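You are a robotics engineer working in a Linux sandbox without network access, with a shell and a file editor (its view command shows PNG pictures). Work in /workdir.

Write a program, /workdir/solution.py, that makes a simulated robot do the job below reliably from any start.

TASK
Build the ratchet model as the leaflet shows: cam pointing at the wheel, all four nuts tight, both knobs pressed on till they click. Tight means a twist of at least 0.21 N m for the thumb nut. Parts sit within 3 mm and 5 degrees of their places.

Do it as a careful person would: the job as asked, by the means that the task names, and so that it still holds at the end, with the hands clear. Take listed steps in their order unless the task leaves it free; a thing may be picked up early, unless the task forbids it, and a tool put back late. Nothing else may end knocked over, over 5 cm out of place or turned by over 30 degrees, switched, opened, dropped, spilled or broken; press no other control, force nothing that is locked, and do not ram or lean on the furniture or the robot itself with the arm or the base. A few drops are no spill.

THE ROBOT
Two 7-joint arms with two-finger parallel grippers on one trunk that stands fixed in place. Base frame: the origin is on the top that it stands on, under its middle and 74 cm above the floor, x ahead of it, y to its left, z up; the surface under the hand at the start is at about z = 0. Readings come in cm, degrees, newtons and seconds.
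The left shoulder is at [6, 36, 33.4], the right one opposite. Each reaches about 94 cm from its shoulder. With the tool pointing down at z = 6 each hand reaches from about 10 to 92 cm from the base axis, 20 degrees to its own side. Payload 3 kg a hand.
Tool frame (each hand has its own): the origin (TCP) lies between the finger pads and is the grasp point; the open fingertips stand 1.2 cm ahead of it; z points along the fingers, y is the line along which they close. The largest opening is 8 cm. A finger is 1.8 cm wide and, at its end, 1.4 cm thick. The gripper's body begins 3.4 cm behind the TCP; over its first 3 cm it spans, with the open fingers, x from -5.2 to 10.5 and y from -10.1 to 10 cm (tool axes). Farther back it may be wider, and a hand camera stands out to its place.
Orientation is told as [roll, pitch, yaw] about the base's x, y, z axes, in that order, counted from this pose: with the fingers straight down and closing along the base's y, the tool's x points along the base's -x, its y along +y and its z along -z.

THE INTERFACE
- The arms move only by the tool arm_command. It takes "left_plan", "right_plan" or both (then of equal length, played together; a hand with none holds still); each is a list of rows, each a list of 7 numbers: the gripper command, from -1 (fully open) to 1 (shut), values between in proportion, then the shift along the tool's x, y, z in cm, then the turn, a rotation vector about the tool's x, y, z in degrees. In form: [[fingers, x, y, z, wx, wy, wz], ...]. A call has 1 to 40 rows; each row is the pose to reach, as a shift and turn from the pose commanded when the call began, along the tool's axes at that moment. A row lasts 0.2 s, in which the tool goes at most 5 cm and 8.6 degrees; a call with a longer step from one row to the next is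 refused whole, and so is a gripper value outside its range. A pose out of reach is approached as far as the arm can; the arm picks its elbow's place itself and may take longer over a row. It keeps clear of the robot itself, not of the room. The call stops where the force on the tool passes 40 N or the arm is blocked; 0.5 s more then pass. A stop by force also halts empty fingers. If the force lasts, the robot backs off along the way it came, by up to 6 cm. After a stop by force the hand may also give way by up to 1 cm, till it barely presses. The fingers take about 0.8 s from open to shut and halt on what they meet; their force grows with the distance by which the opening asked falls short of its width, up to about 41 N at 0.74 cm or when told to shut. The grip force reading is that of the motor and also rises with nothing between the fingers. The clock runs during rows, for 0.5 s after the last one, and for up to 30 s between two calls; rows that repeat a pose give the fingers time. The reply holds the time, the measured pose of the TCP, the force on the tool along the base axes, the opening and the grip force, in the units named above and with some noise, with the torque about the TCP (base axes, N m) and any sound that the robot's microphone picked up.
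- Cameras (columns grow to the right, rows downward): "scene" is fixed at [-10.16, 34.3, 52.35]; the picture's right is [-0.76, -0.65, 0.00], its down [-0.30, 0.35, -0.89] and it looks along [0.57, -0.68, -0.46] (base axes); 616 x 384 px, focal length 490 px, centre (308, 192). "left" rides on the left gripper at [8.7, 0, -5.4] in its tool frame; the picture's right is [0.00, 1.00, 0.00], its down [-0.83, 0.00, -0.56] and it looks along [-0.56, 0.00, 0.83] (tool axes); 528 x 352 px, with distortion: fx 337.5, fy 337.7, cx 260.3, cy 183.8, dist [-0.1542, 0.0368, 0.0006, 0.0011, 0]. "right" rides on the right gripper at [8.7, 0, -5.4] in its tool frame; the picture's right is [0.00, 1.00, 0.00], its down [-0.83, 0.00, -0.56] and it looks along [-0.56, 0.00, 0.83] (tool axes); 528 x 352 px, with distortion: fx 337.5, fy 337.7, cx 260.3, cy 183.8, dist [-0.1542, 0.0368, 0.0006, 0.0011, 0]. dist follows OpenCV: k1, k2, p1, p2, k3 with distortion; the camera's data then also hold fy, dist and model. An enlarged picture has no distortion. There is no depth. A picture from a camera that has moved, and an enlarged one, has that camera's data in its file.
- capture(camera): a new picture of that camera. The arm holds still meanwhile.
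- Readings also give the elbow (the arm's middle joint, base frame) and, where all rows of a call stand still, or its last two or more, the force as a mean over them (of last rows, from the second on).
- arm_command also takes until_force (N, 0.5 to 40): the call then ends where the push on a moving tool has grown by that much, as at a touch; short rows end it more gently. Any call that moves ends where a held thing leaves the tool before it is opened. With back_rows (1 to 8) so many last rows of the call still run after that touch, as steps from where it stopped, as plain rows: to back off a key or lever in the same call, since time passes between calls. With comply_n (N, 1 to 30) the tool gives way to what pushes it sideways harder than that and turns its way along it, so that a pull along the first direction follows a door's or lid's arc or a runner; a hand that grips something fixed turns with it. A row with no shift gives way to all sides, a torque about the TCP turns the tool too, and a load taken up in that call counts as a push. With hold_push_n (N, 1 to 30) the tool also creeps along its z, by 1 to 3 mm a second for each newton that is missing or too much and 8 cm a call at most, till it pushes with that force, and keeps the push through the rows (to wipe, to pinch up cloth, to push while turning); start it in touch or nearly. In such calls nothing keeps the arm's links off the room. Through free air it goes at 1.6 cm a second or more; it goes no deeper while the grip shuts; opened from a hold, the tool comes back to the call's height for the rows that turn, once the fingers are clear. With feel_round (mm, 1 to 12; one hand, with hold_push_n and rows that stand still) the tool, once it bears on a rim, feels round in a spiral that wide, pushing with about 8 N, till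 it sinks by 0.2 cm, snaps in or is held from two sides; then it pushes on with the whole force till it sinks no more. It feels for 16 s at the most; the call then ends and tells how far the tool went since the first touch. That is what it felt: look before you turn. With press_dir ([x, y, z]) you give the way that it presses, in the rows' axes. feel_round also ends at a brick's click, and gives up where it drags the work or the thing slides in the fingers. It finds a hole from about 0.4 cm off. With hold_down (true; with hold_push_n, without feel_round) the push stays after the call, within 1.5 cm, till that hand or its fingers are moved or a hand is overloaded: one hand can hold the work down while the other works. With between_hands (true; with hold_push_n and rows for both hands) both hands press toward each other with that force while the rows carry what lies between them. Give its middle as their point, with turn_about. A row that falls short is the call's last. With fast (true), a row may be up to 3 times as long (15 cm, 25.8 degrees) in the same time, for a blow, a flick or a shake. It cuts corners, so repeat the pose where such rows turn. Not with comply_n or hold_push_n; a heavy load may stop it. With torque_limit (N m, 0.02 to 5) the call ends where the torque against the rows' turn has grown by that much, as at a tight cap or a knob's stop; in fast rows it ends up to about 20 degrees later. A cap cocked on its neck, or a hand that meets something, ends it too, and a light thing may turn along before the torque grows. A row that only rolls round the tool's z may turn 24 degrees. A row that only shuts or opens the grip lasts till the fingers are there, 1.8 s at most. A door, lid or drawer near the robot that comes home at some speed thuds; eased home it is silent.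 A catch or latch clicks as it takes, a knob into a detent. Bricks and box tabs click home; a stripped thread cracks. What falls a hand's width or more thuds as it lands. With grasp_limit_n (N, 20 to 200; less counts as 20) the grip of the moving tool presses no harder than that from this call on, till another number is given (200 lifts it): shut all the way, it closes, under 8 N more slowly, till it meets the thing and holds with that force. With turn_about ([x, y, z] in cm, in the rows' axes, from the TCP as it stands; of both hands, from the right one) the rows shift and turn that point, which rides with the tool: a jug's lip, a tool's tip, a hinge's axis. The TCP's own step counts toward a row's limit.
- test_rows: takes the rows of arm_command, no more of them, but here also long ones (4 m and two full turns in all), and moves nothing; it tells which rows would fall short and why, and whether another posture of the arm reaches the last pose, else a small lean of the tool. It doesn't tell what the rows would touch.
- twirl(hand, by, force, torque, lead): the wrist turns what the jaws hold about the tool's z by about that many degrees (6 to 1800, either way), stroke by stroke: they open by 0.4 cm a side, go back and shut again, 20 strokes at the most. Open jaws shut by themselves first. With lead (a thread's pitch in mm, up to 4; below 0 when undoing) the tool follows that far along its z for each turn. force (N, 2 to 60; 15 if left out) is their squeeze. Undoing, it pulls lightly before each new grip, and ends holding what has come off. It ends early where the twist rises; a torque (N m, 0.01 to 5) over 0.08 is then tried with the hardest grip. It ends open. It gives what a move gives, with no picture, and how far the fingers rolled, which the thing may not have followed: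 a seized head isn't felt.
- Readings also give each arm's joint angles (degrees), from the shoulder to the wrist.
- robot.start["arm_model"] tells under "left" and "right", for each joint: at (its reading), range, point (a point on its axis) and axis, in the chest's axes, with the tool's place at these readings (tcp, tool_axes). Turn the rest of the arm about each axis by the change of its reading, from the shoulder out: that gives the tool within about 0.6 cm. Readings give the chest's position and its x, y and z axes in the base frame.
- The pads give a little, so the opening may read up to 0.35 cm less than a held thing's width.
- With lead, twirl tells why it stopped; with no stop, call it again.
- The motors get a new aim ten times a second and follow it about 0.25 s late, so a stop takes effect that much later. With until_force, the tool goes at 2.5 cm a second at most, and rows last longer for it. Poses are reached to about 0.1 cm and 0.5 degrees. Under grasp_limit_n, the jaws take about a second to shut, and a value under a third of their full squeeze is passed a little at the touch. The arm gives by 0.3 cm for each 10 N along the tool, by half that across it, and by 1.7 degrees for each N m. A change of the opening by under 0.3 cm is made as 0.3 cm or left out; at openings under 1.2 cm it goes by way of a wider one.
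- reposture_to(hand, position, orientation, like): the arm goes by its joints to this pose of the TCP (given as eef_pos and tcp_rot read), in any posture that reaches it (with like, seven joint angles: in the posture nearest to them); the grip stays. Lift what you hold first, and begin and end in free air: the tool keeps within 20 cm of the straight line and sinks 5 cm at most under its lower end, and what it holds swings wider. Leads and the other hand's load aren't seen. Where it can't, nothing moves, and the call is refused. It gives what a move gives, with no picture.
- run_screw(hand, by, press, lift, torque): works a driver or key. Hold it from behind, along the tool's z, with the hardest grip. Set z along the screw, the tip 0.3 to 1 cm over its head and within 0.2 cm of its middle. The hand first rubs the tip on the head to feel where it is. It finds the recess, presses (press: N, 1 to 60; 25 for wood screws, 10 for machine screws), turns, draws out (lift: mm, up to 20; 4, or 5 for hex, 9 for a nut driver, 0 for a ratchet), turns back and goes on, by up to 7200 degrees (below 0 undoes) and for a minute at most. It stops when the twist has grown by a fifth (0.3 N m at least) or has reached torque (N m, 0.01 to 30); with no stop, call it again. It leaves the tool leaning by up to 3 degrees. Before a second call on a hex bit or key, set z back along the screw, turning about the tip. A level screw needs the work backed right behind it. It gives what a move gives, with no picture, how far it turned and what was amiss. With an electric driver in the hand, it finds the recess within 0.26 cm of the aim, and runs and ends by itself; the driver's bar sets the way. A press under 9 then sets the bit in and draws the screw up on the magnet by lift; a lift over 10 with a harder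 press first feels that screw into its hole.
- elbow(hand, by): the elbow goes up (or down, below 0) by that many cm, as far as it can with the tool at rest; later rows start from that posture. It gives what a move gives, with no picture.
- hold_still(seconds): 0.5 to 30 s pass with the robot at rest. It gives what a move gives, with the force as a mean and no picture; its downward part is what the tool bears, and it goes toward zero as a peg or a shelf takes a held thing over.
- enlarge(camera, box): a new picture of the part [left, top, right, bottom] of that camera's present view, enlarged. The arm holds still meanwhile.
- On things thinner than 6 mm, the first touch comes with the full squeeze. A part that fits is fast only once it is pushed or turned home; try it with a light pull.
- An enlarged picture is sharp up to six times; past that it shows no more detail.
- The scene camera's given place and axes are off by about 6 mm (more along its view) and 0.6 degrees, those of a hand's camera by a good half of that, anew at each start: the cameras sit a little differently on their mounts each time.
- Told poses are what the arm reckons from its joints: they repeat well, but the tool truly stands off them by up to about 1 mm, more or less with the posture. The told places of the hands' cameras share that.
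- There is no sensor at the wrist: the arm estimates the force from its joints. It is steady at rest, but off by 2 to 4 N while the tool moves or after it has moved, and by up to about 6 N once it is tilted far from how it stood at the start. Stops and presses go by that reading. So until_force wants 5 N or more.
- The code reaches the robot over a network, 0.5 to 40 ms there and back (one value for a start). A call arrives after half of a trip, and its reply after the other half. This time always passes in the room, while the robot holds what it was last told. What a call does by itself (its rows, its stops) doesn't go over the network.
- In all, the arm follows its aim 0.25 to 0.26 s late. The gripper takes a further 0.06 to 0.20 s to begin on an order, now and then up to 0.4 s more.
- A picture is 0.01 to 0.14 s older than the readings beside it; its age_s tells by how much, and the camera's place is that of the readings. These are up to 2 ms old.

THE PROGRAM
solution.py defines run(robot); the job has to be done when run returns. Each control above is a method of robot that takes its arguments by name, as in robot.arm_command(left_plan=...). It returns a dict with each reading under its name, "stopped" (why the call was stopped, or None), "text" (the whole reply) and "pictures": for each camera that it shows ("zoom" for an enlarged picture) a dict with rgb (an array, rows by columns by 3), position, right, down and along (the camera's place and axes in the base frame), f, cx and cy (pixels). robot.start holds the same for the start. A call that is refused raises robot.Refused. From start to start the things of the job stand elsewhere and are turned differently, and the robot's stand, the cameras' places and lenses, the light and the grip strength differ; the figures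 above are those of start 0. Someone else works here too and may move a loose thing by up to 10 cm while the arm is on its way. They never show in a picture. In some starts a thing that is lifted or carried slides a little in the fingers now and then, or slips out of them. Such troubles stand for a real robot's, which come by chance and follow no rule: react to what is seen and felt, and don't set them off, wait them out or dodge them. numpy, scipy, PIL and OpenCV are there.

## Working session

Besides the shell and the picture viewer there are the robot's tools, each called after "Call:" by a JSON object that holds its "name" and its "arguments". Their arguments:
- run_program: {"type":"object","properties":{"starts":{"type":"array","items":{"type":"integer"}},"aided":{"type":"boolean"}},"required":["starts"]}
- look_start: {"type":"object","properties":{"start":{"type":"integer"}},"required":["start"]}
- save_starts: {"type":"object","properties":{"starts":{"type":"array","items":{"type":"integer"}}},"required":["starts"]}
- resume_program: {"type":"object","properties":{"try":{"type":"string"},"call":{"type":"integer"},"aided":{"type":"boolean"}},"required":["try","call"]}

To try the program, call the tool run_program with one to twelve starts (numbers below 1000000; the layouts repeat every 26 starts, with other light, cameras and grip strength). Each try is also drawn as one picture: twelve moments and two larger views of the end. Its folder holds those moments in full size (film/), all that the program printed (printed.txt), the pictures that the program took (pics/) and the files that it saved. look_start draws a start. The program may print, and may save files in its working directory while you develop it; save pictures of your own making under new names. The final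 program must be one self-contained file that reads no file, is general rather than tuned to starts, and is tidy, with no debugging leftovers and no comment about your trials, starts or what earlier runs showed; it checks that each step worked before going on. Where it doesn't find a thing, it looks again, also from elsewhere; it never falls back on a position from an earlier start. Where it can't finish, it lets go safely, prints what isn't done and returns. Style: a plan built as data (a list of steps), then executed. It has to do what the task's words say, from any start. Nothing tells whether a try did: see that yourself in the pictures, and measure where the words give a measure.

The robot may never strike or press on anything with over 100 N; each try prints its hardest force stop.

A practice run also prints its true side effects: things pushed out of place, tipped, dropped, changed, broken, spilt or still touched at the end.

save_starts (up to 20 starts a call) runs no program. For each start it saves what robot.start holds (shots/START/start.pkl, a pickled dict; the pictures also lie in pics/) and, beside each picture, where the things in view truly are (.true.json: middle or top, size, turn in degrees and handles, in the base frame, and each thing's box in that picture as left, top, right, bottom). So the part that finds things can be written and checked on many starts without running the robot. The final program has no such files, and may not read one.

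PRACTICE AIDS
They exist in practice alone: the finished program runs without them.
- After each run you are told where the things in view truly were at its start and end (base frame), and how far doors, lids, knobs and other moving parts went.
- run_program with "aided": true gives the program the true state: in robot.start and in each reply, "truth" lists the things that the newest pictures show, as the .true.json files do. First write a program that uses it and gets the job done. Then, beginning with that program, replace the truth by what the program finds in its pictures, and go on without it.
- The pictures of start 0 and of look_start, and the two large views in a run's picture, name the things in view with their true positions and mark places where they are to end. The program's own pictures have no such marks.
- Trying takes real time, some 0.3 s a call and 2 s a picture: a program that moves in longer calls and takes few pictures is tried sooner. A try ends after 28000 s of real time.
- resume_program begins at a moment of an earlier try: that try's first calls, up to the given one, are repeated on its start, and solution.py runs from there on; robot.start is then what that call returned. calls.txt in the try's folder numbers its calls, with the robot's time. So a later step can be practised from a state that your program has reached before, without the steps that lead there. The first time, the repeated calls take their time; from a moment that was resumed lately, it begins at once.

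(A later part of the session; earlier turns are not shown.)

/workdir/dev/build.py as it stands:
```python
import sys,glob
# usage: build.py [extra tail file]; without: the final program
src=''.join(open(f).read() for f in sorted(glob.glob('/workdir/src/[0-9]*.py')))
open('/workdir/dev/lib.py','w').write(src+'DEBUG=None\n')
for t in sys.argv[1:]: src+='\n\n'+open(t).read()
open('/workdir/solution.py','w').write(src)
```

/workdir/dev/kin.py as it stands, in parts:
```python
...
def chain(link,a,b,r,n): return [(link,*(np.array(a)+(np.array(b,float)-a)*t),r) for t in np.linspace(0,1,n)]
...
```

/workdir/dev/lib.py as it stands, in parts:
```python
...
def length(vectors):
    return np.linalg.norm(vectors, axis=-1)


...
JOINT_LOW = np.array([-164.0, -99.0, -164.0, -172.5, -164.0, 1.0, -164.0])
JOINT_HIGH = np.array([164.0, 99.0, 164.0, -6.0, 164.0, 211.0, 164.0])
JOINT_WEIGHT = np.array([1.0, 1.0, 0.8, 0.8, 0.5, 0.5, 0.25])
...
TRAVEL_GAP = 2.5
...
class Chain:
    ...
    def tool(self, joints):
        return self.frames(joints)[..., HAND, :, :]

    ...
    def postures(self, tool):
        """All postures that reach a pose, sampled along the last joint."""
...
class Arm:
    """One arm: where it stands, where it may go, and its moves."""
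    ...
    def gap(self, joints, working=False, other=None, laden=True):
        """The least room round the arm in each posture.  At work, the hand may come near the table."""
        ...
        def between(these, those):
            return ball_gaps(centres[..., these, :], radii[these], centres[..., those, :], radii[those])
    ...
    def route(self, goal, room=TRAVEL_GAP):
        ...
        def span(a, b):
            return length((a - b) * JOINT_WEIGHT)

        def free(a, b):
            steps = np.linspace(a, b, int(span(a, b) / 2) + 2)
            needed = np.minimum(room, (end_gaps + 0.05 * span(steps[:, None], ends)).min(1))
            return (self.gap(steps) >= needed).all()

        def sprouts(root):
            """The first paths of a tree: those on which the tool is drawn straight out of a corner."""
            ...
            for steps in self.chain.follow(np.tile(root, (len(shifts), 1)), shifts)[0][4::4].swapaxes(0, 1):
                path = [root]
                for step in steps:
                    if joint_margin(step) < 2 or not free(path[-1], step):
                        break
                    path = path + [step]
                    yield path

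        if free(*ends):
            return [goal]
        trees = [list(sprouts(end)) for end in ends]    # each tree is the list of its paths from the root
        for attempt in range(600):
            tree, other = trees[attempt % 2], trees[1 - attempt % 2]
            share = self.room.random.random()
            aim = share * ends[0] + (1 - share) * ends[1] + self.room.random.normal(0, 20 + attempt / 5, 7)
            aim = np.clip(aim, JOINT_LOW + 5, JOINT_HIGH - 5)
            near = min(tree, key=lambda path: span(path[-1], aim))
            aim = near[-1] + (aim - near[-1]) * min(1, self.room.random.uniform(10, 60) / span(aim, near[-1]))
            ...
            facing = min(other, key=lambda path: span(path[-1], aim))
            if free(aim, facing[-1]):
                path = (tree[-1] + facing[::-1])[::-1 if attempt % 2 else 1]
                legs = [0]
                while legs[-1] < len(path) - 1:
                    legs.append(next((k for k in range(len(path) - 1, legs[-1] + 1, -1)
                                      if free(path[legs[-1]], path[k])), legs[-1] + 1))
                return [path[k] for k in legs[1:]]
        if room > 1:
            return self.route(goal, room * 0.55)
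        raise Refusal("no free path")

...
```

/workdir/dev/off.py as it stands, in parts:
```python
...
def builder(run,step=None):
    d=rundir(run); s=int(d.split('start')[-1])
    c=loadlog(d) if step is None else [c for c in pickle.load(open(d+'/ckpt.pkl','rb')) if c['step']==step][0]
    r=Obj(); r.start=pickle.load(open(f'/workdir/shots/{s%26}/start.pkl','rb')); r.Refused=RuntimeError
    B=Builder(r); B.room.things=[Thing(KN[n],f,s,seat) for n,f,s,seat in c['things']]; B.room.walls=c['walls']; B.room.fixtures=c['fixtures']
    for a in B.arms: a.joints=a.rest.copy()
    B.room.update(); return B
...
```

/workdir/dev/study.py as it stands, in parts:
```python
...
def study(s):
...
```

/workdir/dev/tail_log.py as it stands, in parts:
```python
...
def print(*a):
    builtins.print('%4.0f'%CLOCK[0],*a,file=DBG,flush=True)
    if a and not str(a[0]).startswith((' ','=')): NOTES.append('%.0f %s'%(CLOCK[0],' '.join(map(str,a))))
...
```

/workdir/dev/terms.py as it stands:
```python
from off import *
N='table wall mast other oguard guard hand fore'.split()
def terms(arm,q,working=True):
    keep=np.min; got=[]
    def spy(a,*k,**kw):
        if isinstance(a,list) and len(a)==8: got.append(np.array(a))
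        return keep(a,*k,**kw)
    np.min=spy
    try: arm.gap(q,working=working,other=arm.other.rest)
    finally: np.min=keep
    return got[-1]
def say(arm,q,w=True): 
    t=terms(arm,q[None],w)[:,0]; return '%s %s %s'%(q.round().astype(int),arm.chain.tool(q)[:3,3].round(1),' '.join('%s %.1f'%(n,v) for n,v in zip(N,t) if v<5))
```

```bash
cd /workdir/runs; c(){ grep -B$3 -A$4 -m1 "$2" 068_start$1/dbg.txt | cut -c1-210; echo ----; }; c 26 "stopped on its way" 8 3; c 26 "not between" 5 4; c 27 "not between" 5 4; c 46 "not between" 5 4; c 40 "does not sit well" 14 12; c 29 "is not where" 3 4
```

```text
1321 == step 22 put the thumb nut on stud 4
1321   take thumb nut right lean -12 lift [ 0.   0.  10.5] cost 32/16 
1335    193 hover thumb nut [ 43.26 -78.54  -0.    -5.6 ] d [-0.33 -0.1  -0.   -4.26] 0.98/1.00 T [38.9, -50.7, 6.6] 70.0 t0
1340    194 grasp thumb nut [ 43.28 -78.57   0.01  -0.05] d [ 0.02 -0.03  0.01  1.29] 0.99/1.00 T [38.9, -50.7, 6.6] 70.0 t0
1343    width 2.72 42.2
1351    STOP stopped (right hand): the arm was blocked; the commanded pose is now the measured one
1351    STOP stopped (right hand): the arm was blocked; the commanded pose is now the measured one
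1351    LEG right [ -47.   -7.   18. -120.   20.  126.   99.] [ -18.  -21.   44. -120.  -31.  164.  -18.] at [-32.  20.  32. -71. -12.  73.  63.] tool [ 64.36 -44.68  47.46] F [-0.8  0.7 -0.9] gap -2.8 other [ 
1351 put the thumb nut on stud 4: the right arm was stopped on its way
1372    195 findbase base [ 34.23 -41.01   0.01 -97.33] d [ 0.18 -0.02 -0.07  0.04] 0.90/0.32 T [34.1, -41.0, 3.7] -98.0 t0
1376    196 identify thumb nut [ 43.34 -78.49  -0.    -2.37] d [-0.04  0.1  -0.   -2.37] 0.95/0.92 T [38.9, -50.7, 6.6] 70.0 t0
1376   take thumb nut right lean -12 lift [ 0.   0.  10.5] cost 35/11 
----
 419    103 identify spring block [ 32.29 -21.36   0.01  -6.06] d [   0.01    0.14    0.01 -166.06] 0.92/0.73 T [32.1, -21.8, 1.1] -6.0 t0
 419   take spring block right lean 12 lift [ 0.   0.  10.5] cost 27/76 
 428    104 hover spring block [ 32.14 -21.36   0.03  -5.98] d [-0.15  0.01  0.02  0.08] 0.99/1.00 T [32.1, -21.8, 1.1] -6.0 t0
 433    105 grasp spring block [ 31.94 -21.66   0.03  -7.74] d [-0.2  -0.3   0.   -1.76] 0.00/1.00 T [23.5, -18.9, 1.1] -6.0 t0
 436    width 0.0 32.6
 436 put the spring block beside the red pawl: the spring block is not between the fingers
 445    106 identify spring block [  22.76    1.83   -0.   -115.24] d [-0.23  0.76 -0.   84.76] 0.20/0.89 T [23.5, -18.9, 1.1] -6.0 t0
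 445    107 identify spring block [ 23.58 -18.45  -0.    -5.54] d [  -0.01    0.27   -0.   -165.54] 0.98/0.94 T [23.5, -18.9, 1.1] -6.0 t0
 445    108 base base [ 33.64 -42.11  -0.15 -88.5 ] d [ 0.11  0.17 -0.16  0.04] 1.00/0.91 T [33.4, -42.2, 3.7] -89.0 t0
 445    109 placed red pawl [ 30.72 -47.02   1.45 -87.86] d [-0.05 -0.04  0.    0.64] 0.94/0.87 T [30.4, -44.9, 2.7] -87.0 t0
----
  70 == step 1 make room for the works
  70   take yellow knob right lean 0 lift [ 0.   0.  10.5] cost 11/24 
  76    51 hover yellow knob [ 44.05 -46.56   0.02  -5.05] d [-0.04 -0.09  0.02  2.83] 0.94/1.00 
  81    52 grasp yellow knob [ 44.35 -46.48   0.02  -7.89] d [0.3  0.08 0.   0.  ] 0.00/0.86 
  84    width 0.0 24.3
  84 make room for the works: the yellow knob is not between the fingers
  94    53 identify yellow knob [ 48.78 -51.75   0.    -4.28] d [-0.05 -0.01  0.   -4.28] 1.00/0.76 
  94   take purple knob right lean 0 lift [ 0.   0.  10.5] cost 11/24 
 101    57 hover purple knob [ 42.97 -30.81  -0.01 -13.26] d [-0.04 -0.07 -0.01  0.18] 0.74/1.00 
 106    58 grasp purple knob [ 43.05 -30.83  -0.04 -14.26] d [ 0.07 -0.02 -0.03 -0.81] 0.38/0.72 
----
 118 == step 1 make room for the works
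 118   take purple knob right lean 0 lift [ 0.   0.  10.5] cost 11/7 
 127    114 hover purple knob [ 44.85 -35.01  -0.    -7.79] d [-0.09 -0.09 -0.   -5.39] 0.79/1.00 
 132    115 grasp purple knob [ 44.75 -35.08  -0.    -2.4 ] d [-0.1  -0.08  0.    0.  ] 0.00/0.66 
 136    width 0.0 26.7
 136 make room for the works: the purple knob is not between the fingers
 142    116 identify base [ 71.84 -40.26   0.    50.85] d [ 0.55  0.34  0.   -9.15] 0.25/0.44 T [25.4, -44.9, 3.7] 93.0 t0
 142    117 identify base [ 61.62 -57.78  -0.    59.71] d [ 0.33  0.31 -0.   -0.29] 0.13/0.75 T [25.4, -44.9, 3.7] 93.0 t0
 142    118 identify base [ 59.76 -59.24  -0.01 136.95] d [ 1.47 -1.14 -0.01 -7.05] 0.37/0.64 T [25.4, -44.9, 3.7] 93.0 t0
 142    119 identify purple knob [ 39.85 -40.85  -0.    -3.45] d [ 0.06  0.14 -0.   -3.45] 0.78/0.90 
----
 238    width 1.94 33.2
 242    93 hold green pawl [ 35.58 -16.95  10.6  -90.01] d [-0.01 -0.01  0.09 -0.15] 0.81/0.35 T [35.3, -14.7, 11.6] -84.0 t2
 242    94 base base [ 32.58 -12.     0.01 -90.17] d [ 0.02  0.16 -0.03 -0.2 ] 1.00/0.47 T [32.5, -12.0, 3.7] -90.0 t0
 246    95 hold green pawl [ 35.55 -16.82   4.6  -91.49] d [-0.03 -0.03  0.07 -1.37] 0.80/0.35 T [35.3, -14.5, 5.5] -84.0 t3
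 246    96 base base [ 32.57 -12.02  -0.02 -90.22] d [-0.01 -0.02 -0.03 -0.05] 1.00/0.47 T [32.5, -12.0, 3.7] -90.0 t0
 249    down 1.82 [-2.2 -1.3  0.4]
 250    down 1.73 [-2.9 -1.   1.2]
 252    STOP stopped in row 3 (right hand): it sank and bears again, or is held from two sides; the commanded pose is now t
 252    STOP stopped in row 3 (right hand): it sank and bears again, or is held from two sides; the commanded pose is now t
 254    down 1.00 [-3.5 -0.5  0.5]
 255    down 1.01 [-4.2  0.2  0.6]
 259    97 base base [ 32.6  -12.02  -0.02 -90.21] d [0.03 0.   0.   0.01] 1.00/0.47 T [32.5, -12.0, 3.7] -90.0 t0
 259    98 placed green pawl [ 35.58 -17.09   2.35 -89.43] d [-0.01 -0.27  0.77  0.78] 0.58/0.85 T [35.3, -14.8, 4.1] -83.0 t12
 259    placed [ 0.27 -0.    0.77  0.78]
 259 put the green pawl on its pin: the green pawl does not sit well
 262    99 findbase base [ 32.61 -11.89   0.06 -90.18] d [0.01 0.12 0.08 0.03] 1.00/0.34 T [32.5, -12.0, 3.7] -90.0 t0
 262   take green pawl right lean 0 lift [ 0.   0.  10.5] cost 13/18 
 268    100 hover green pawl [ 35.54 -17.07   2.36 -84.66] d [-0.03  0.02  0.01  4.77] 0.60/1.00 T [35.3, -14.8, 4.1] -83.0 t12
 273    101 grasp green pawl [ 35.51 -17.02   2.38 -84.66] d [-0.04  0.05  0.02  0.  ] 0.67/0.59 T [35.3, -14.8, 4.1] -83.0 t12
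 276    width 1.9 33.2
 280    102 hold green pawl [ 35.59 -16.03  10.44 -91.17] d [-0.03  0.63 -0.04 -0.79] 0.95/0.31 T [35.5, -14.3, 12.2] -88.0 t12
 280    103 base base [ 32.57 -11.97  -0.02 -90.37] d [-0.04 -0.07 -0.08 -0.19] 0.99/0.73 T [32.5, -12.0, 3.7] -90.0 t0
 284    104 hold green pawl [ 35.43 -16.78   4.47 -90.59] d [-0.   -0.01  0.    0.01] 0.90/0.32 T [35.4, -14.8, 5.9] -88.0 t2
 284    105 base base [ 32.56 -11.97  -0.02 -90.37] d [-0.01 -0.   -0.   -0.01] 0.96/0.78 T [32.5, -12.0, 3.7] -90.0 t0
 288    down 0.48 [-2.2  3.   1.4]
 289    down 0.05 [-2.5  3.  -0.2]
 294    106 base base [ 32.55 -11.99  -0.01 -90.28] d [-0.01 -0.02  0.01  0.09] 1.00/0.82 T [32.5, -12.0, 3.7] -90.0 t0
----
 514   take spring block right lean 0 lift [ 3.45 -4.91 10.5 ] cost 34/73 
 532    107 hover spring block [  30.59  -35.5     0.03 -144.84] d [-0.05 -0.    0.03  0.03] 1.00/0.83 T [30.9, -35.8, 1.1] 35.0 t0
 537    blocked [ 0.8  -1.09  2.32] [-0.4 -0.4  1.1] lowest 3.79
 537 put the spring block beside the red pawl: the spring block is not where it was
 546    108 identify thumb nut [ 22.47 -64.29  -0.     0.  ] d [ 0.   -0.14 -0.    0.  ] 0.15/0.80 T [39.8, -53.1, 0.8] -118.0 t0
 546    110 identify spring block [ 21.66 -63.73  -0.   179.89] d [ -0.41  -0.78  -0.   179.89] 0.14/0.94 T [15.8, -12.5, 2.7] 79.0 t0
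 546    111 identify spring block [ 30.62 -35.53   0.01  34.82] d [-0.25  0.22  0.01 -5.18] 0.92/0.73 T [30.9, -35.8, 1.1] 35.0 t0
 546    112 base base [ 20.26 -15.26  -0.08  79.17] d [ 0.04 -0.06 -0.07 -0.02] 1.00/0.59 T [20.2, -15.2, 3.7] 79.0 t0
----
```

```bash
cd /workdir/runs; grep -n "LEG" 0[56]*/dbg.txt | cut -c1-260; grep -n -E "^ *[0-9]+.*13(4[3-9]|5[0-9])\.[0-9]" 068_start26/calls.txt | cut -c1-330 | head -12; head -3 068_start26/calls.txt | cut -c1-300
```

```text
062_start3/dbg.txt:3:1087    LEG right [-110.   39. -157. -101.   30.  203.  -32.] [ -93.    7. -101.  -79.   41.  193.  -23.] at [-106.   38. -153. -100.   29.  204.  -30.] tool [ -9.94  -9.75 106.48] F [-1.3 -2.2  2.4] gap 7.1 other [  74.  -25.    1. -110. 
062_start3/dbg.txt:6:1090    LEG right [-106.   38. -153. -100.   29.  204.  -30.] [-112.   11. -106.  -96.    0.  202.  -51.] at [-108.   37. -147.  -98.   31.  205.  -26.] tool [-14.34  -9.82 106.07] F [-2.4 -2.8  1.3] gap 7.1 other [  74.  -25.    1. -110. 
068_start26/dbg.txt:354:1351    LEG right [ -47.   -7.   18. -120.   20.  126.   99.] [ -18.  -21.   44. -120.  -31.  164.  -18.] at [-32.  20.  32. -71. -12.  73.  63.] tool [ 64.36 -44.68  47.46] F [-0.8  0.7 -0.9] gap -2.8 other [  74.  -25.    1. -110.    
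1018:1018 1343.4 s hold_still
1019:1019 1345.1 s arm_command
1020:1020 1346.6 s reposture_to
1021:1021 1348.4 s reposture_to
1022:1022 1351.0 s reposture_to
1023:1023 1353.3 s reposture_to
1024:1024 1355.3 s reposture_to
1025:1025 1356.2 s reposture_to
1026:1026 1357.2 s hold_still
1 1.9 s arm_command
2 4.0 s reposture_to
3 6.7 s reposture_to
```

```bash
cd /workdir/dev; export OMP_NUM_THREADS=1 OPENBLAS_NUM_THREADS=1; grep LEG ../runs/068_start26/dbg.txt | cut -c200-; cat > _a.py <<'EOF'
from terms import *
B=builder('068_start26',22); arm=B.arms[0]; print(B.room.walls)
a=np.array([-47,-7,18,-120,20,126,99.]); b=np.array([-18,-21,44,-120,-31,164,-18.]); at=np.array([-32,20,32,-71,-12,73,63.])
for q in np.linspace(a,b,7): print(say(arm,q,False))
print(say(arm,at,False)); print(arm.chain.tool(at).round(2)); print(arm.chain.tool(a).round(2)); print(arm.chain.tool(b).round(2))
T=arm.chain.tool(b); P=arm.chain.postures(T)
print(P[::6].round())
EOF
python3 _a.py; ls ../runs/068_start26/film
```

```text
.8 other [  74.  -25.    1. -110.    0.   85.   -0.]
[(array([0., 1.]), np.float64(-82.7)), (array([-1.,  0.]), np.float64(-72.75))]
[ -47   -7   18 -120   20  126   99] [ 57.4 -59.8  40.3] 
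[ -42   -9   22 -120   12  132   80] [ 61.2 -53.5  43.4] wall 4.7
[ -37  -12   27 -120    3  139   60] [ 64.3 -45.8  47. ] 
[ -32  -14   31 -120   -6  145   40] [ 66.1 -36.6  50.8] 
[ -28  -16   35 -120  -14  151   21] [ 66.  -26.2  54.4] wall 3.6
[ -23  -19   40 -120  -22  158    2] [ 63.5 -14.9  57.5] 
[ -18  -21   44 -120  -31  164  -18] [58.3 -3.6 59.8] 
[-32  20  32 -71 -12  73  63] [ 64.2 -45.   47.8] wall -2.5
[[ -0.91   0.33  -0.26  64.16]
 [  0.35   0.94  -0.02 -44.98]
 [  0.24  -0.11  -0.96  47.75]
 [  0.     0.     0.     1.  ]]
[[  0.03   0.94   0.33  57.37]
 [  0.99  -0.07   0.09 -59.79]
 [  0.11   0.32  -0.94  40.32]
 [  0.     0.     0.     1.  ]]
[[ 0.29 -0.33  0.9  58.33]
 [-0.89 -0.44  0.12 -3.62]
 [ 0.36 -0.83 -0.42 59.83]
 [ 0.    0.    0.    1.  ]]
[[ -17.   99.  137. -120. -149.   66.  -18.]
 [ -39.   72.  125. -117. -120.   88.    0.]
 [ 153.  -88.  -49. -118. -136.   74.   -9.]
 [ 119.   68. -116. -115.   76.  142.  -87.]
 [ 134.   43. -113. -119.   40.  162.  -69.]
 [ 141.   34. -118. -121.   15.  166.  -51.]
 [ 150.   27. -126. -121.  -10.  167.  -33.]
 [-124.   15.  160. -116.  -66.  149.    3.]
 [ -50.  -48.   67. -118.   50.  158.  -75.]
 [ -41.  -37.   64. -121.   23.  165.  -57.]
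 [ -33.  -29.   57. -122.   -2.  167.  -39.]
 [ -21.  -22.   47. -120.  -27.  165.  -21.]
 [  18.  -14.   13. -117.  -54.  156.   -3.]]
00_0s.png
01_44s.png
02_95s.png
03_158s.png
04_251s.png
05_428s.png
06_590s.png
07_767s.png
08_947s.png
09_1166s.png
10_1436s.png
11_1697s.png
```

```bash
cd /workdir/dev; sed -n 40,60p study.py; cat > _e.py <<'EOF'
from ed import *
f='src/4_arm.py'
between(f,'''        if free(*ends):
''','''        if room > 1:
''','''        def straightened(path):
            legs = [0]
            while legs[-1] < len(path) - 1:
                legs.append(next((k for k in range(len(path) - 1, legs[-1] + 1, -1) if free(path[legs[-1]], path[k])), legs[-1] + 1))
            return [path[k] for k in legs[1:]]

        if free(*ends):
            return [goal]
        trees = [list(sprouts(end)) for end in ends]    # each tree is the list of its paths from the root
        open_ends = [[tree[k] for k in np.argsort(-self.gap(np.array([path[-1] for path in tree])))[:15:2]] for tree in trees]
        for out, back in sorted(itertools.product(*open_ends), key=lambda pair: span(pair[0][-1], pair[1][-1])):
            if free(out[-1], back[-1]):
                return straightened(out + back[::-1])
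        for attempt in range(600):
            tree, other = trees[attempt % 2], trees[1 - attempt % 2]
            share = self.room.random.random()
            aim = share * ends[0] + (1 - share) * ends[1] + self.room.random.normal(0, 20 + attempt / 5, 7)
            aim = np.clip(aim, JOINT_LOW + 5, JOINT_HIGH - 5)
            near = min(tree, key=lambda path: span(path[-1], aim))
            aim = near[-1] + (aim - near[-1]) * min(1, self.room.random.uniform(10, 60) / span(aim, near[-1]))
            if free(near[-1], aim):
                tree.append(near + [aim])
                facing = min(other, key=lambda path: span(path[-1], aim))
                if free(aim, facing[-1]):
                    return straightened((tree[-1] + facing[::-1])[::-1 if attempt % 2 else 1])
''')
EOF
cp lib.py lib_old.py; cat ed.py
```

```text
                if not o or max(x[2] for x in o)<150: out.append('!sweep%s'%[int(x[2]) for x in o])
        except Trouble as e: out.append('!%d %s'%(i,e)); break
    import resource
    return '%d (%.0fs %dM) '%(s,time.time()-t0,resource.getrusage(0).ru_maxrss/1024)+' '.join(out)
if __name__=='__main__':
    from multiprocessing import Pool
    for l in Pool(2).imap(study,[int(a) for a in sys.argv[1:]] or range(26)): print(l,flush=True)
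def sub(f,a,b,n=1):
    f='/workdir/'+f; s=open(f).read(); assert s.count(a)>=1,(f,a); assert n==0 or s.count(a)==n,(f,a,s.count(a)); open(f,'w').write(s.replace(a,b))
def between(f,a,b,new):
    f='/workdir/'+f; s=open(f).read(); assert s.count(a)==1,(f,a,s.count(a)); i=s.index(a); j=s.index(b,i) if b else len(s); open(f,'w').write(s[:i]+new+s[j:])
```

```bash
cd /workdir/dev; export OMP_NUM_THREADS=1 OPENBLAS_NUM_THREADS=1; python3 _e.py; python3 build.py tail_log.py; cat > _a.py <<'EOF'
import study, lib, lib_old
from study import *
NEW=Arm.route; OLD=lib_old.Arm.route
import types
OLD=types.FunctionType(OLD.__code__,vars(lib),'route',OLD.__defaults__)
def stats(arm,f,goal):
    Arm.route=f; t=time.time()
    try: p=f(arm,goal)
    except Trouble: p=None
    Arm.route=both; t=time.time()-t
    if p is None: return (np.nan,)*4+(t,)
    q=np.vstack([np.linspace(a,b,20) for a,b in itertools.pairwise([arm.joints]+p)]); x=arm.chain.tool(q)[:,:3,3]
    return len(p),length(np.diff(x,axis=0)).sum(),x[:,2].max(),length(np.diff(q,axis=0)*JOINT_WEIGHT).sum(),t
R=[]
def both(arm,goal,room=TRAVEL_GAP):
    a=stats(arm,NEW,goal); R.append((a,stats(arm,OLD,goal) if a[0]!=1 else a)); return [goal]
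Arm.route=both
def job(s):
    R.clear(); study(s); A=np.array(R); d=A[:,0,0]!=1
    return '%d routes %d indirect %d new %s old %s'%(s,len(A),d.sum(),np.nanmean(A[d,0],0).round(1),np.nanmean(A[d,1],0).round(1))
from multiprocessing import Pool
for l in Pool(2).imap(job,[0,4,5,10,14,20]): print(l,flush=True)
EOF
time python3 _a.py 2>&1 | tail
```

```text
0 routes 43 indirect 23 new [  2.5  66.3  26.  141.6   0.7] old [  2.4  68.2  23.2 142.4   0.5]
4 routes 37 indirect 10 new [  2.7  72.   24.2 155.5   0.5] old [  2.6  75.8  24.8 150.4   0.3]
5 routes 42 indirect 23 new [  2.3  62.1  25.1 124.8   0.3] old [  2.4  55.3  22.9 118.7   0.2]
10 routes 44 indirect 19 new [  2.6  68.4  29.3 128.5   0.4] old [  2.3  67.4  30.1 130.1   0.2]
14 routes 41 indirect 19 new [  2.6  72.7  27.1 147.1   0.5] old [  2.5  68.8  26.6 139.3   0.3]
20 routes 50 indirect 27 new [  2.1  67.8  26.4 134.    0.4] old [  2.4  68.4  26.6 134.7   0.3]
real	5m4.596s
user	9m12.923s
sys	0m2.884s
```

```bash
cd /workdir/dev; export OMP_NUM_THREADS=1 OPENBLAS_NUM_THREADS=1; cat > _e.py <<'EOF'
from ed import *
f='src/4_arm.py'
between(f,'''        if free(*ends):
''','''        if room > 1:
''','''        def detours():
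            trees = [list(sprouts(end)) for end in ends]    # each tree is the list of its paths from the root
            for attempt in range(600):
                tree, other = trees[attempt % 2], trees[1 - attempt % 2]
                share = self.room.random.random()
                aim = share * ends[0] + (1 - share) * ends[1] + self.room.random.normal(0, 20 + attempt / 5, 7)
                aim = np.clip(aim, JOINT_LOW + 5, JOINT_HIGH - 5)
                near = min(tree, key=lambda path: span(path[-1], aim))
                aim = near[-1] + (aim - near[-1]) * min(1, self.room.random.uniform(10, 60) / span(aim, near[-1]))
                if free(near[-1], aim):
                    tree.append(near + [aim])
                    facing = min(other, key=lambda path: span(path[-1], aim))
                    if free(aim, facing[-1]):
                        yield straightened((tree[-1] + facing[::-1])[::-1 if attempt % 2 else 1])

        if free(*ends):
            return [goal]
        if paths := list(itertools.islice(detours(), 4)):
            return min(paths, key=lambda path: sum(map(span, [self.joints] + path, path)) + 10 * len(path))
''')
EOF
python3 _e.py; python3 build.py tail_log.py; sed -i 's/\[0,4,5,10,14,20\]/[0,4]/; s/np.nanmean(A\[d,1\],0).round(1))/np.nanmean(A[d,1],0).round(1))+str(np.nanmax(A[d],0).round())/' _a.py; time python3 _a.py 2>&1 | tail
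```

```text
0 routes 43 indirect 21 new [  2.5  68.8  28.5 139.7   0.6] old [  2.5  71.7  30.8 144.5   0.4][[  4. 124.  74. 238.   3.]
 [  4. 140.  74. 247.   3.]]
4 routes 37 indirect 10 new [  2.6  65.5  17.5 147.5   0.5] old [  2.7  78.4  27.6 159.3   0.3][[  4. 103.  25. 206.   1.]
 [  4. 136.  66. 257.   1.]]
real	1m56.423s
user	2m33.662s
sys	0m0.785s
```

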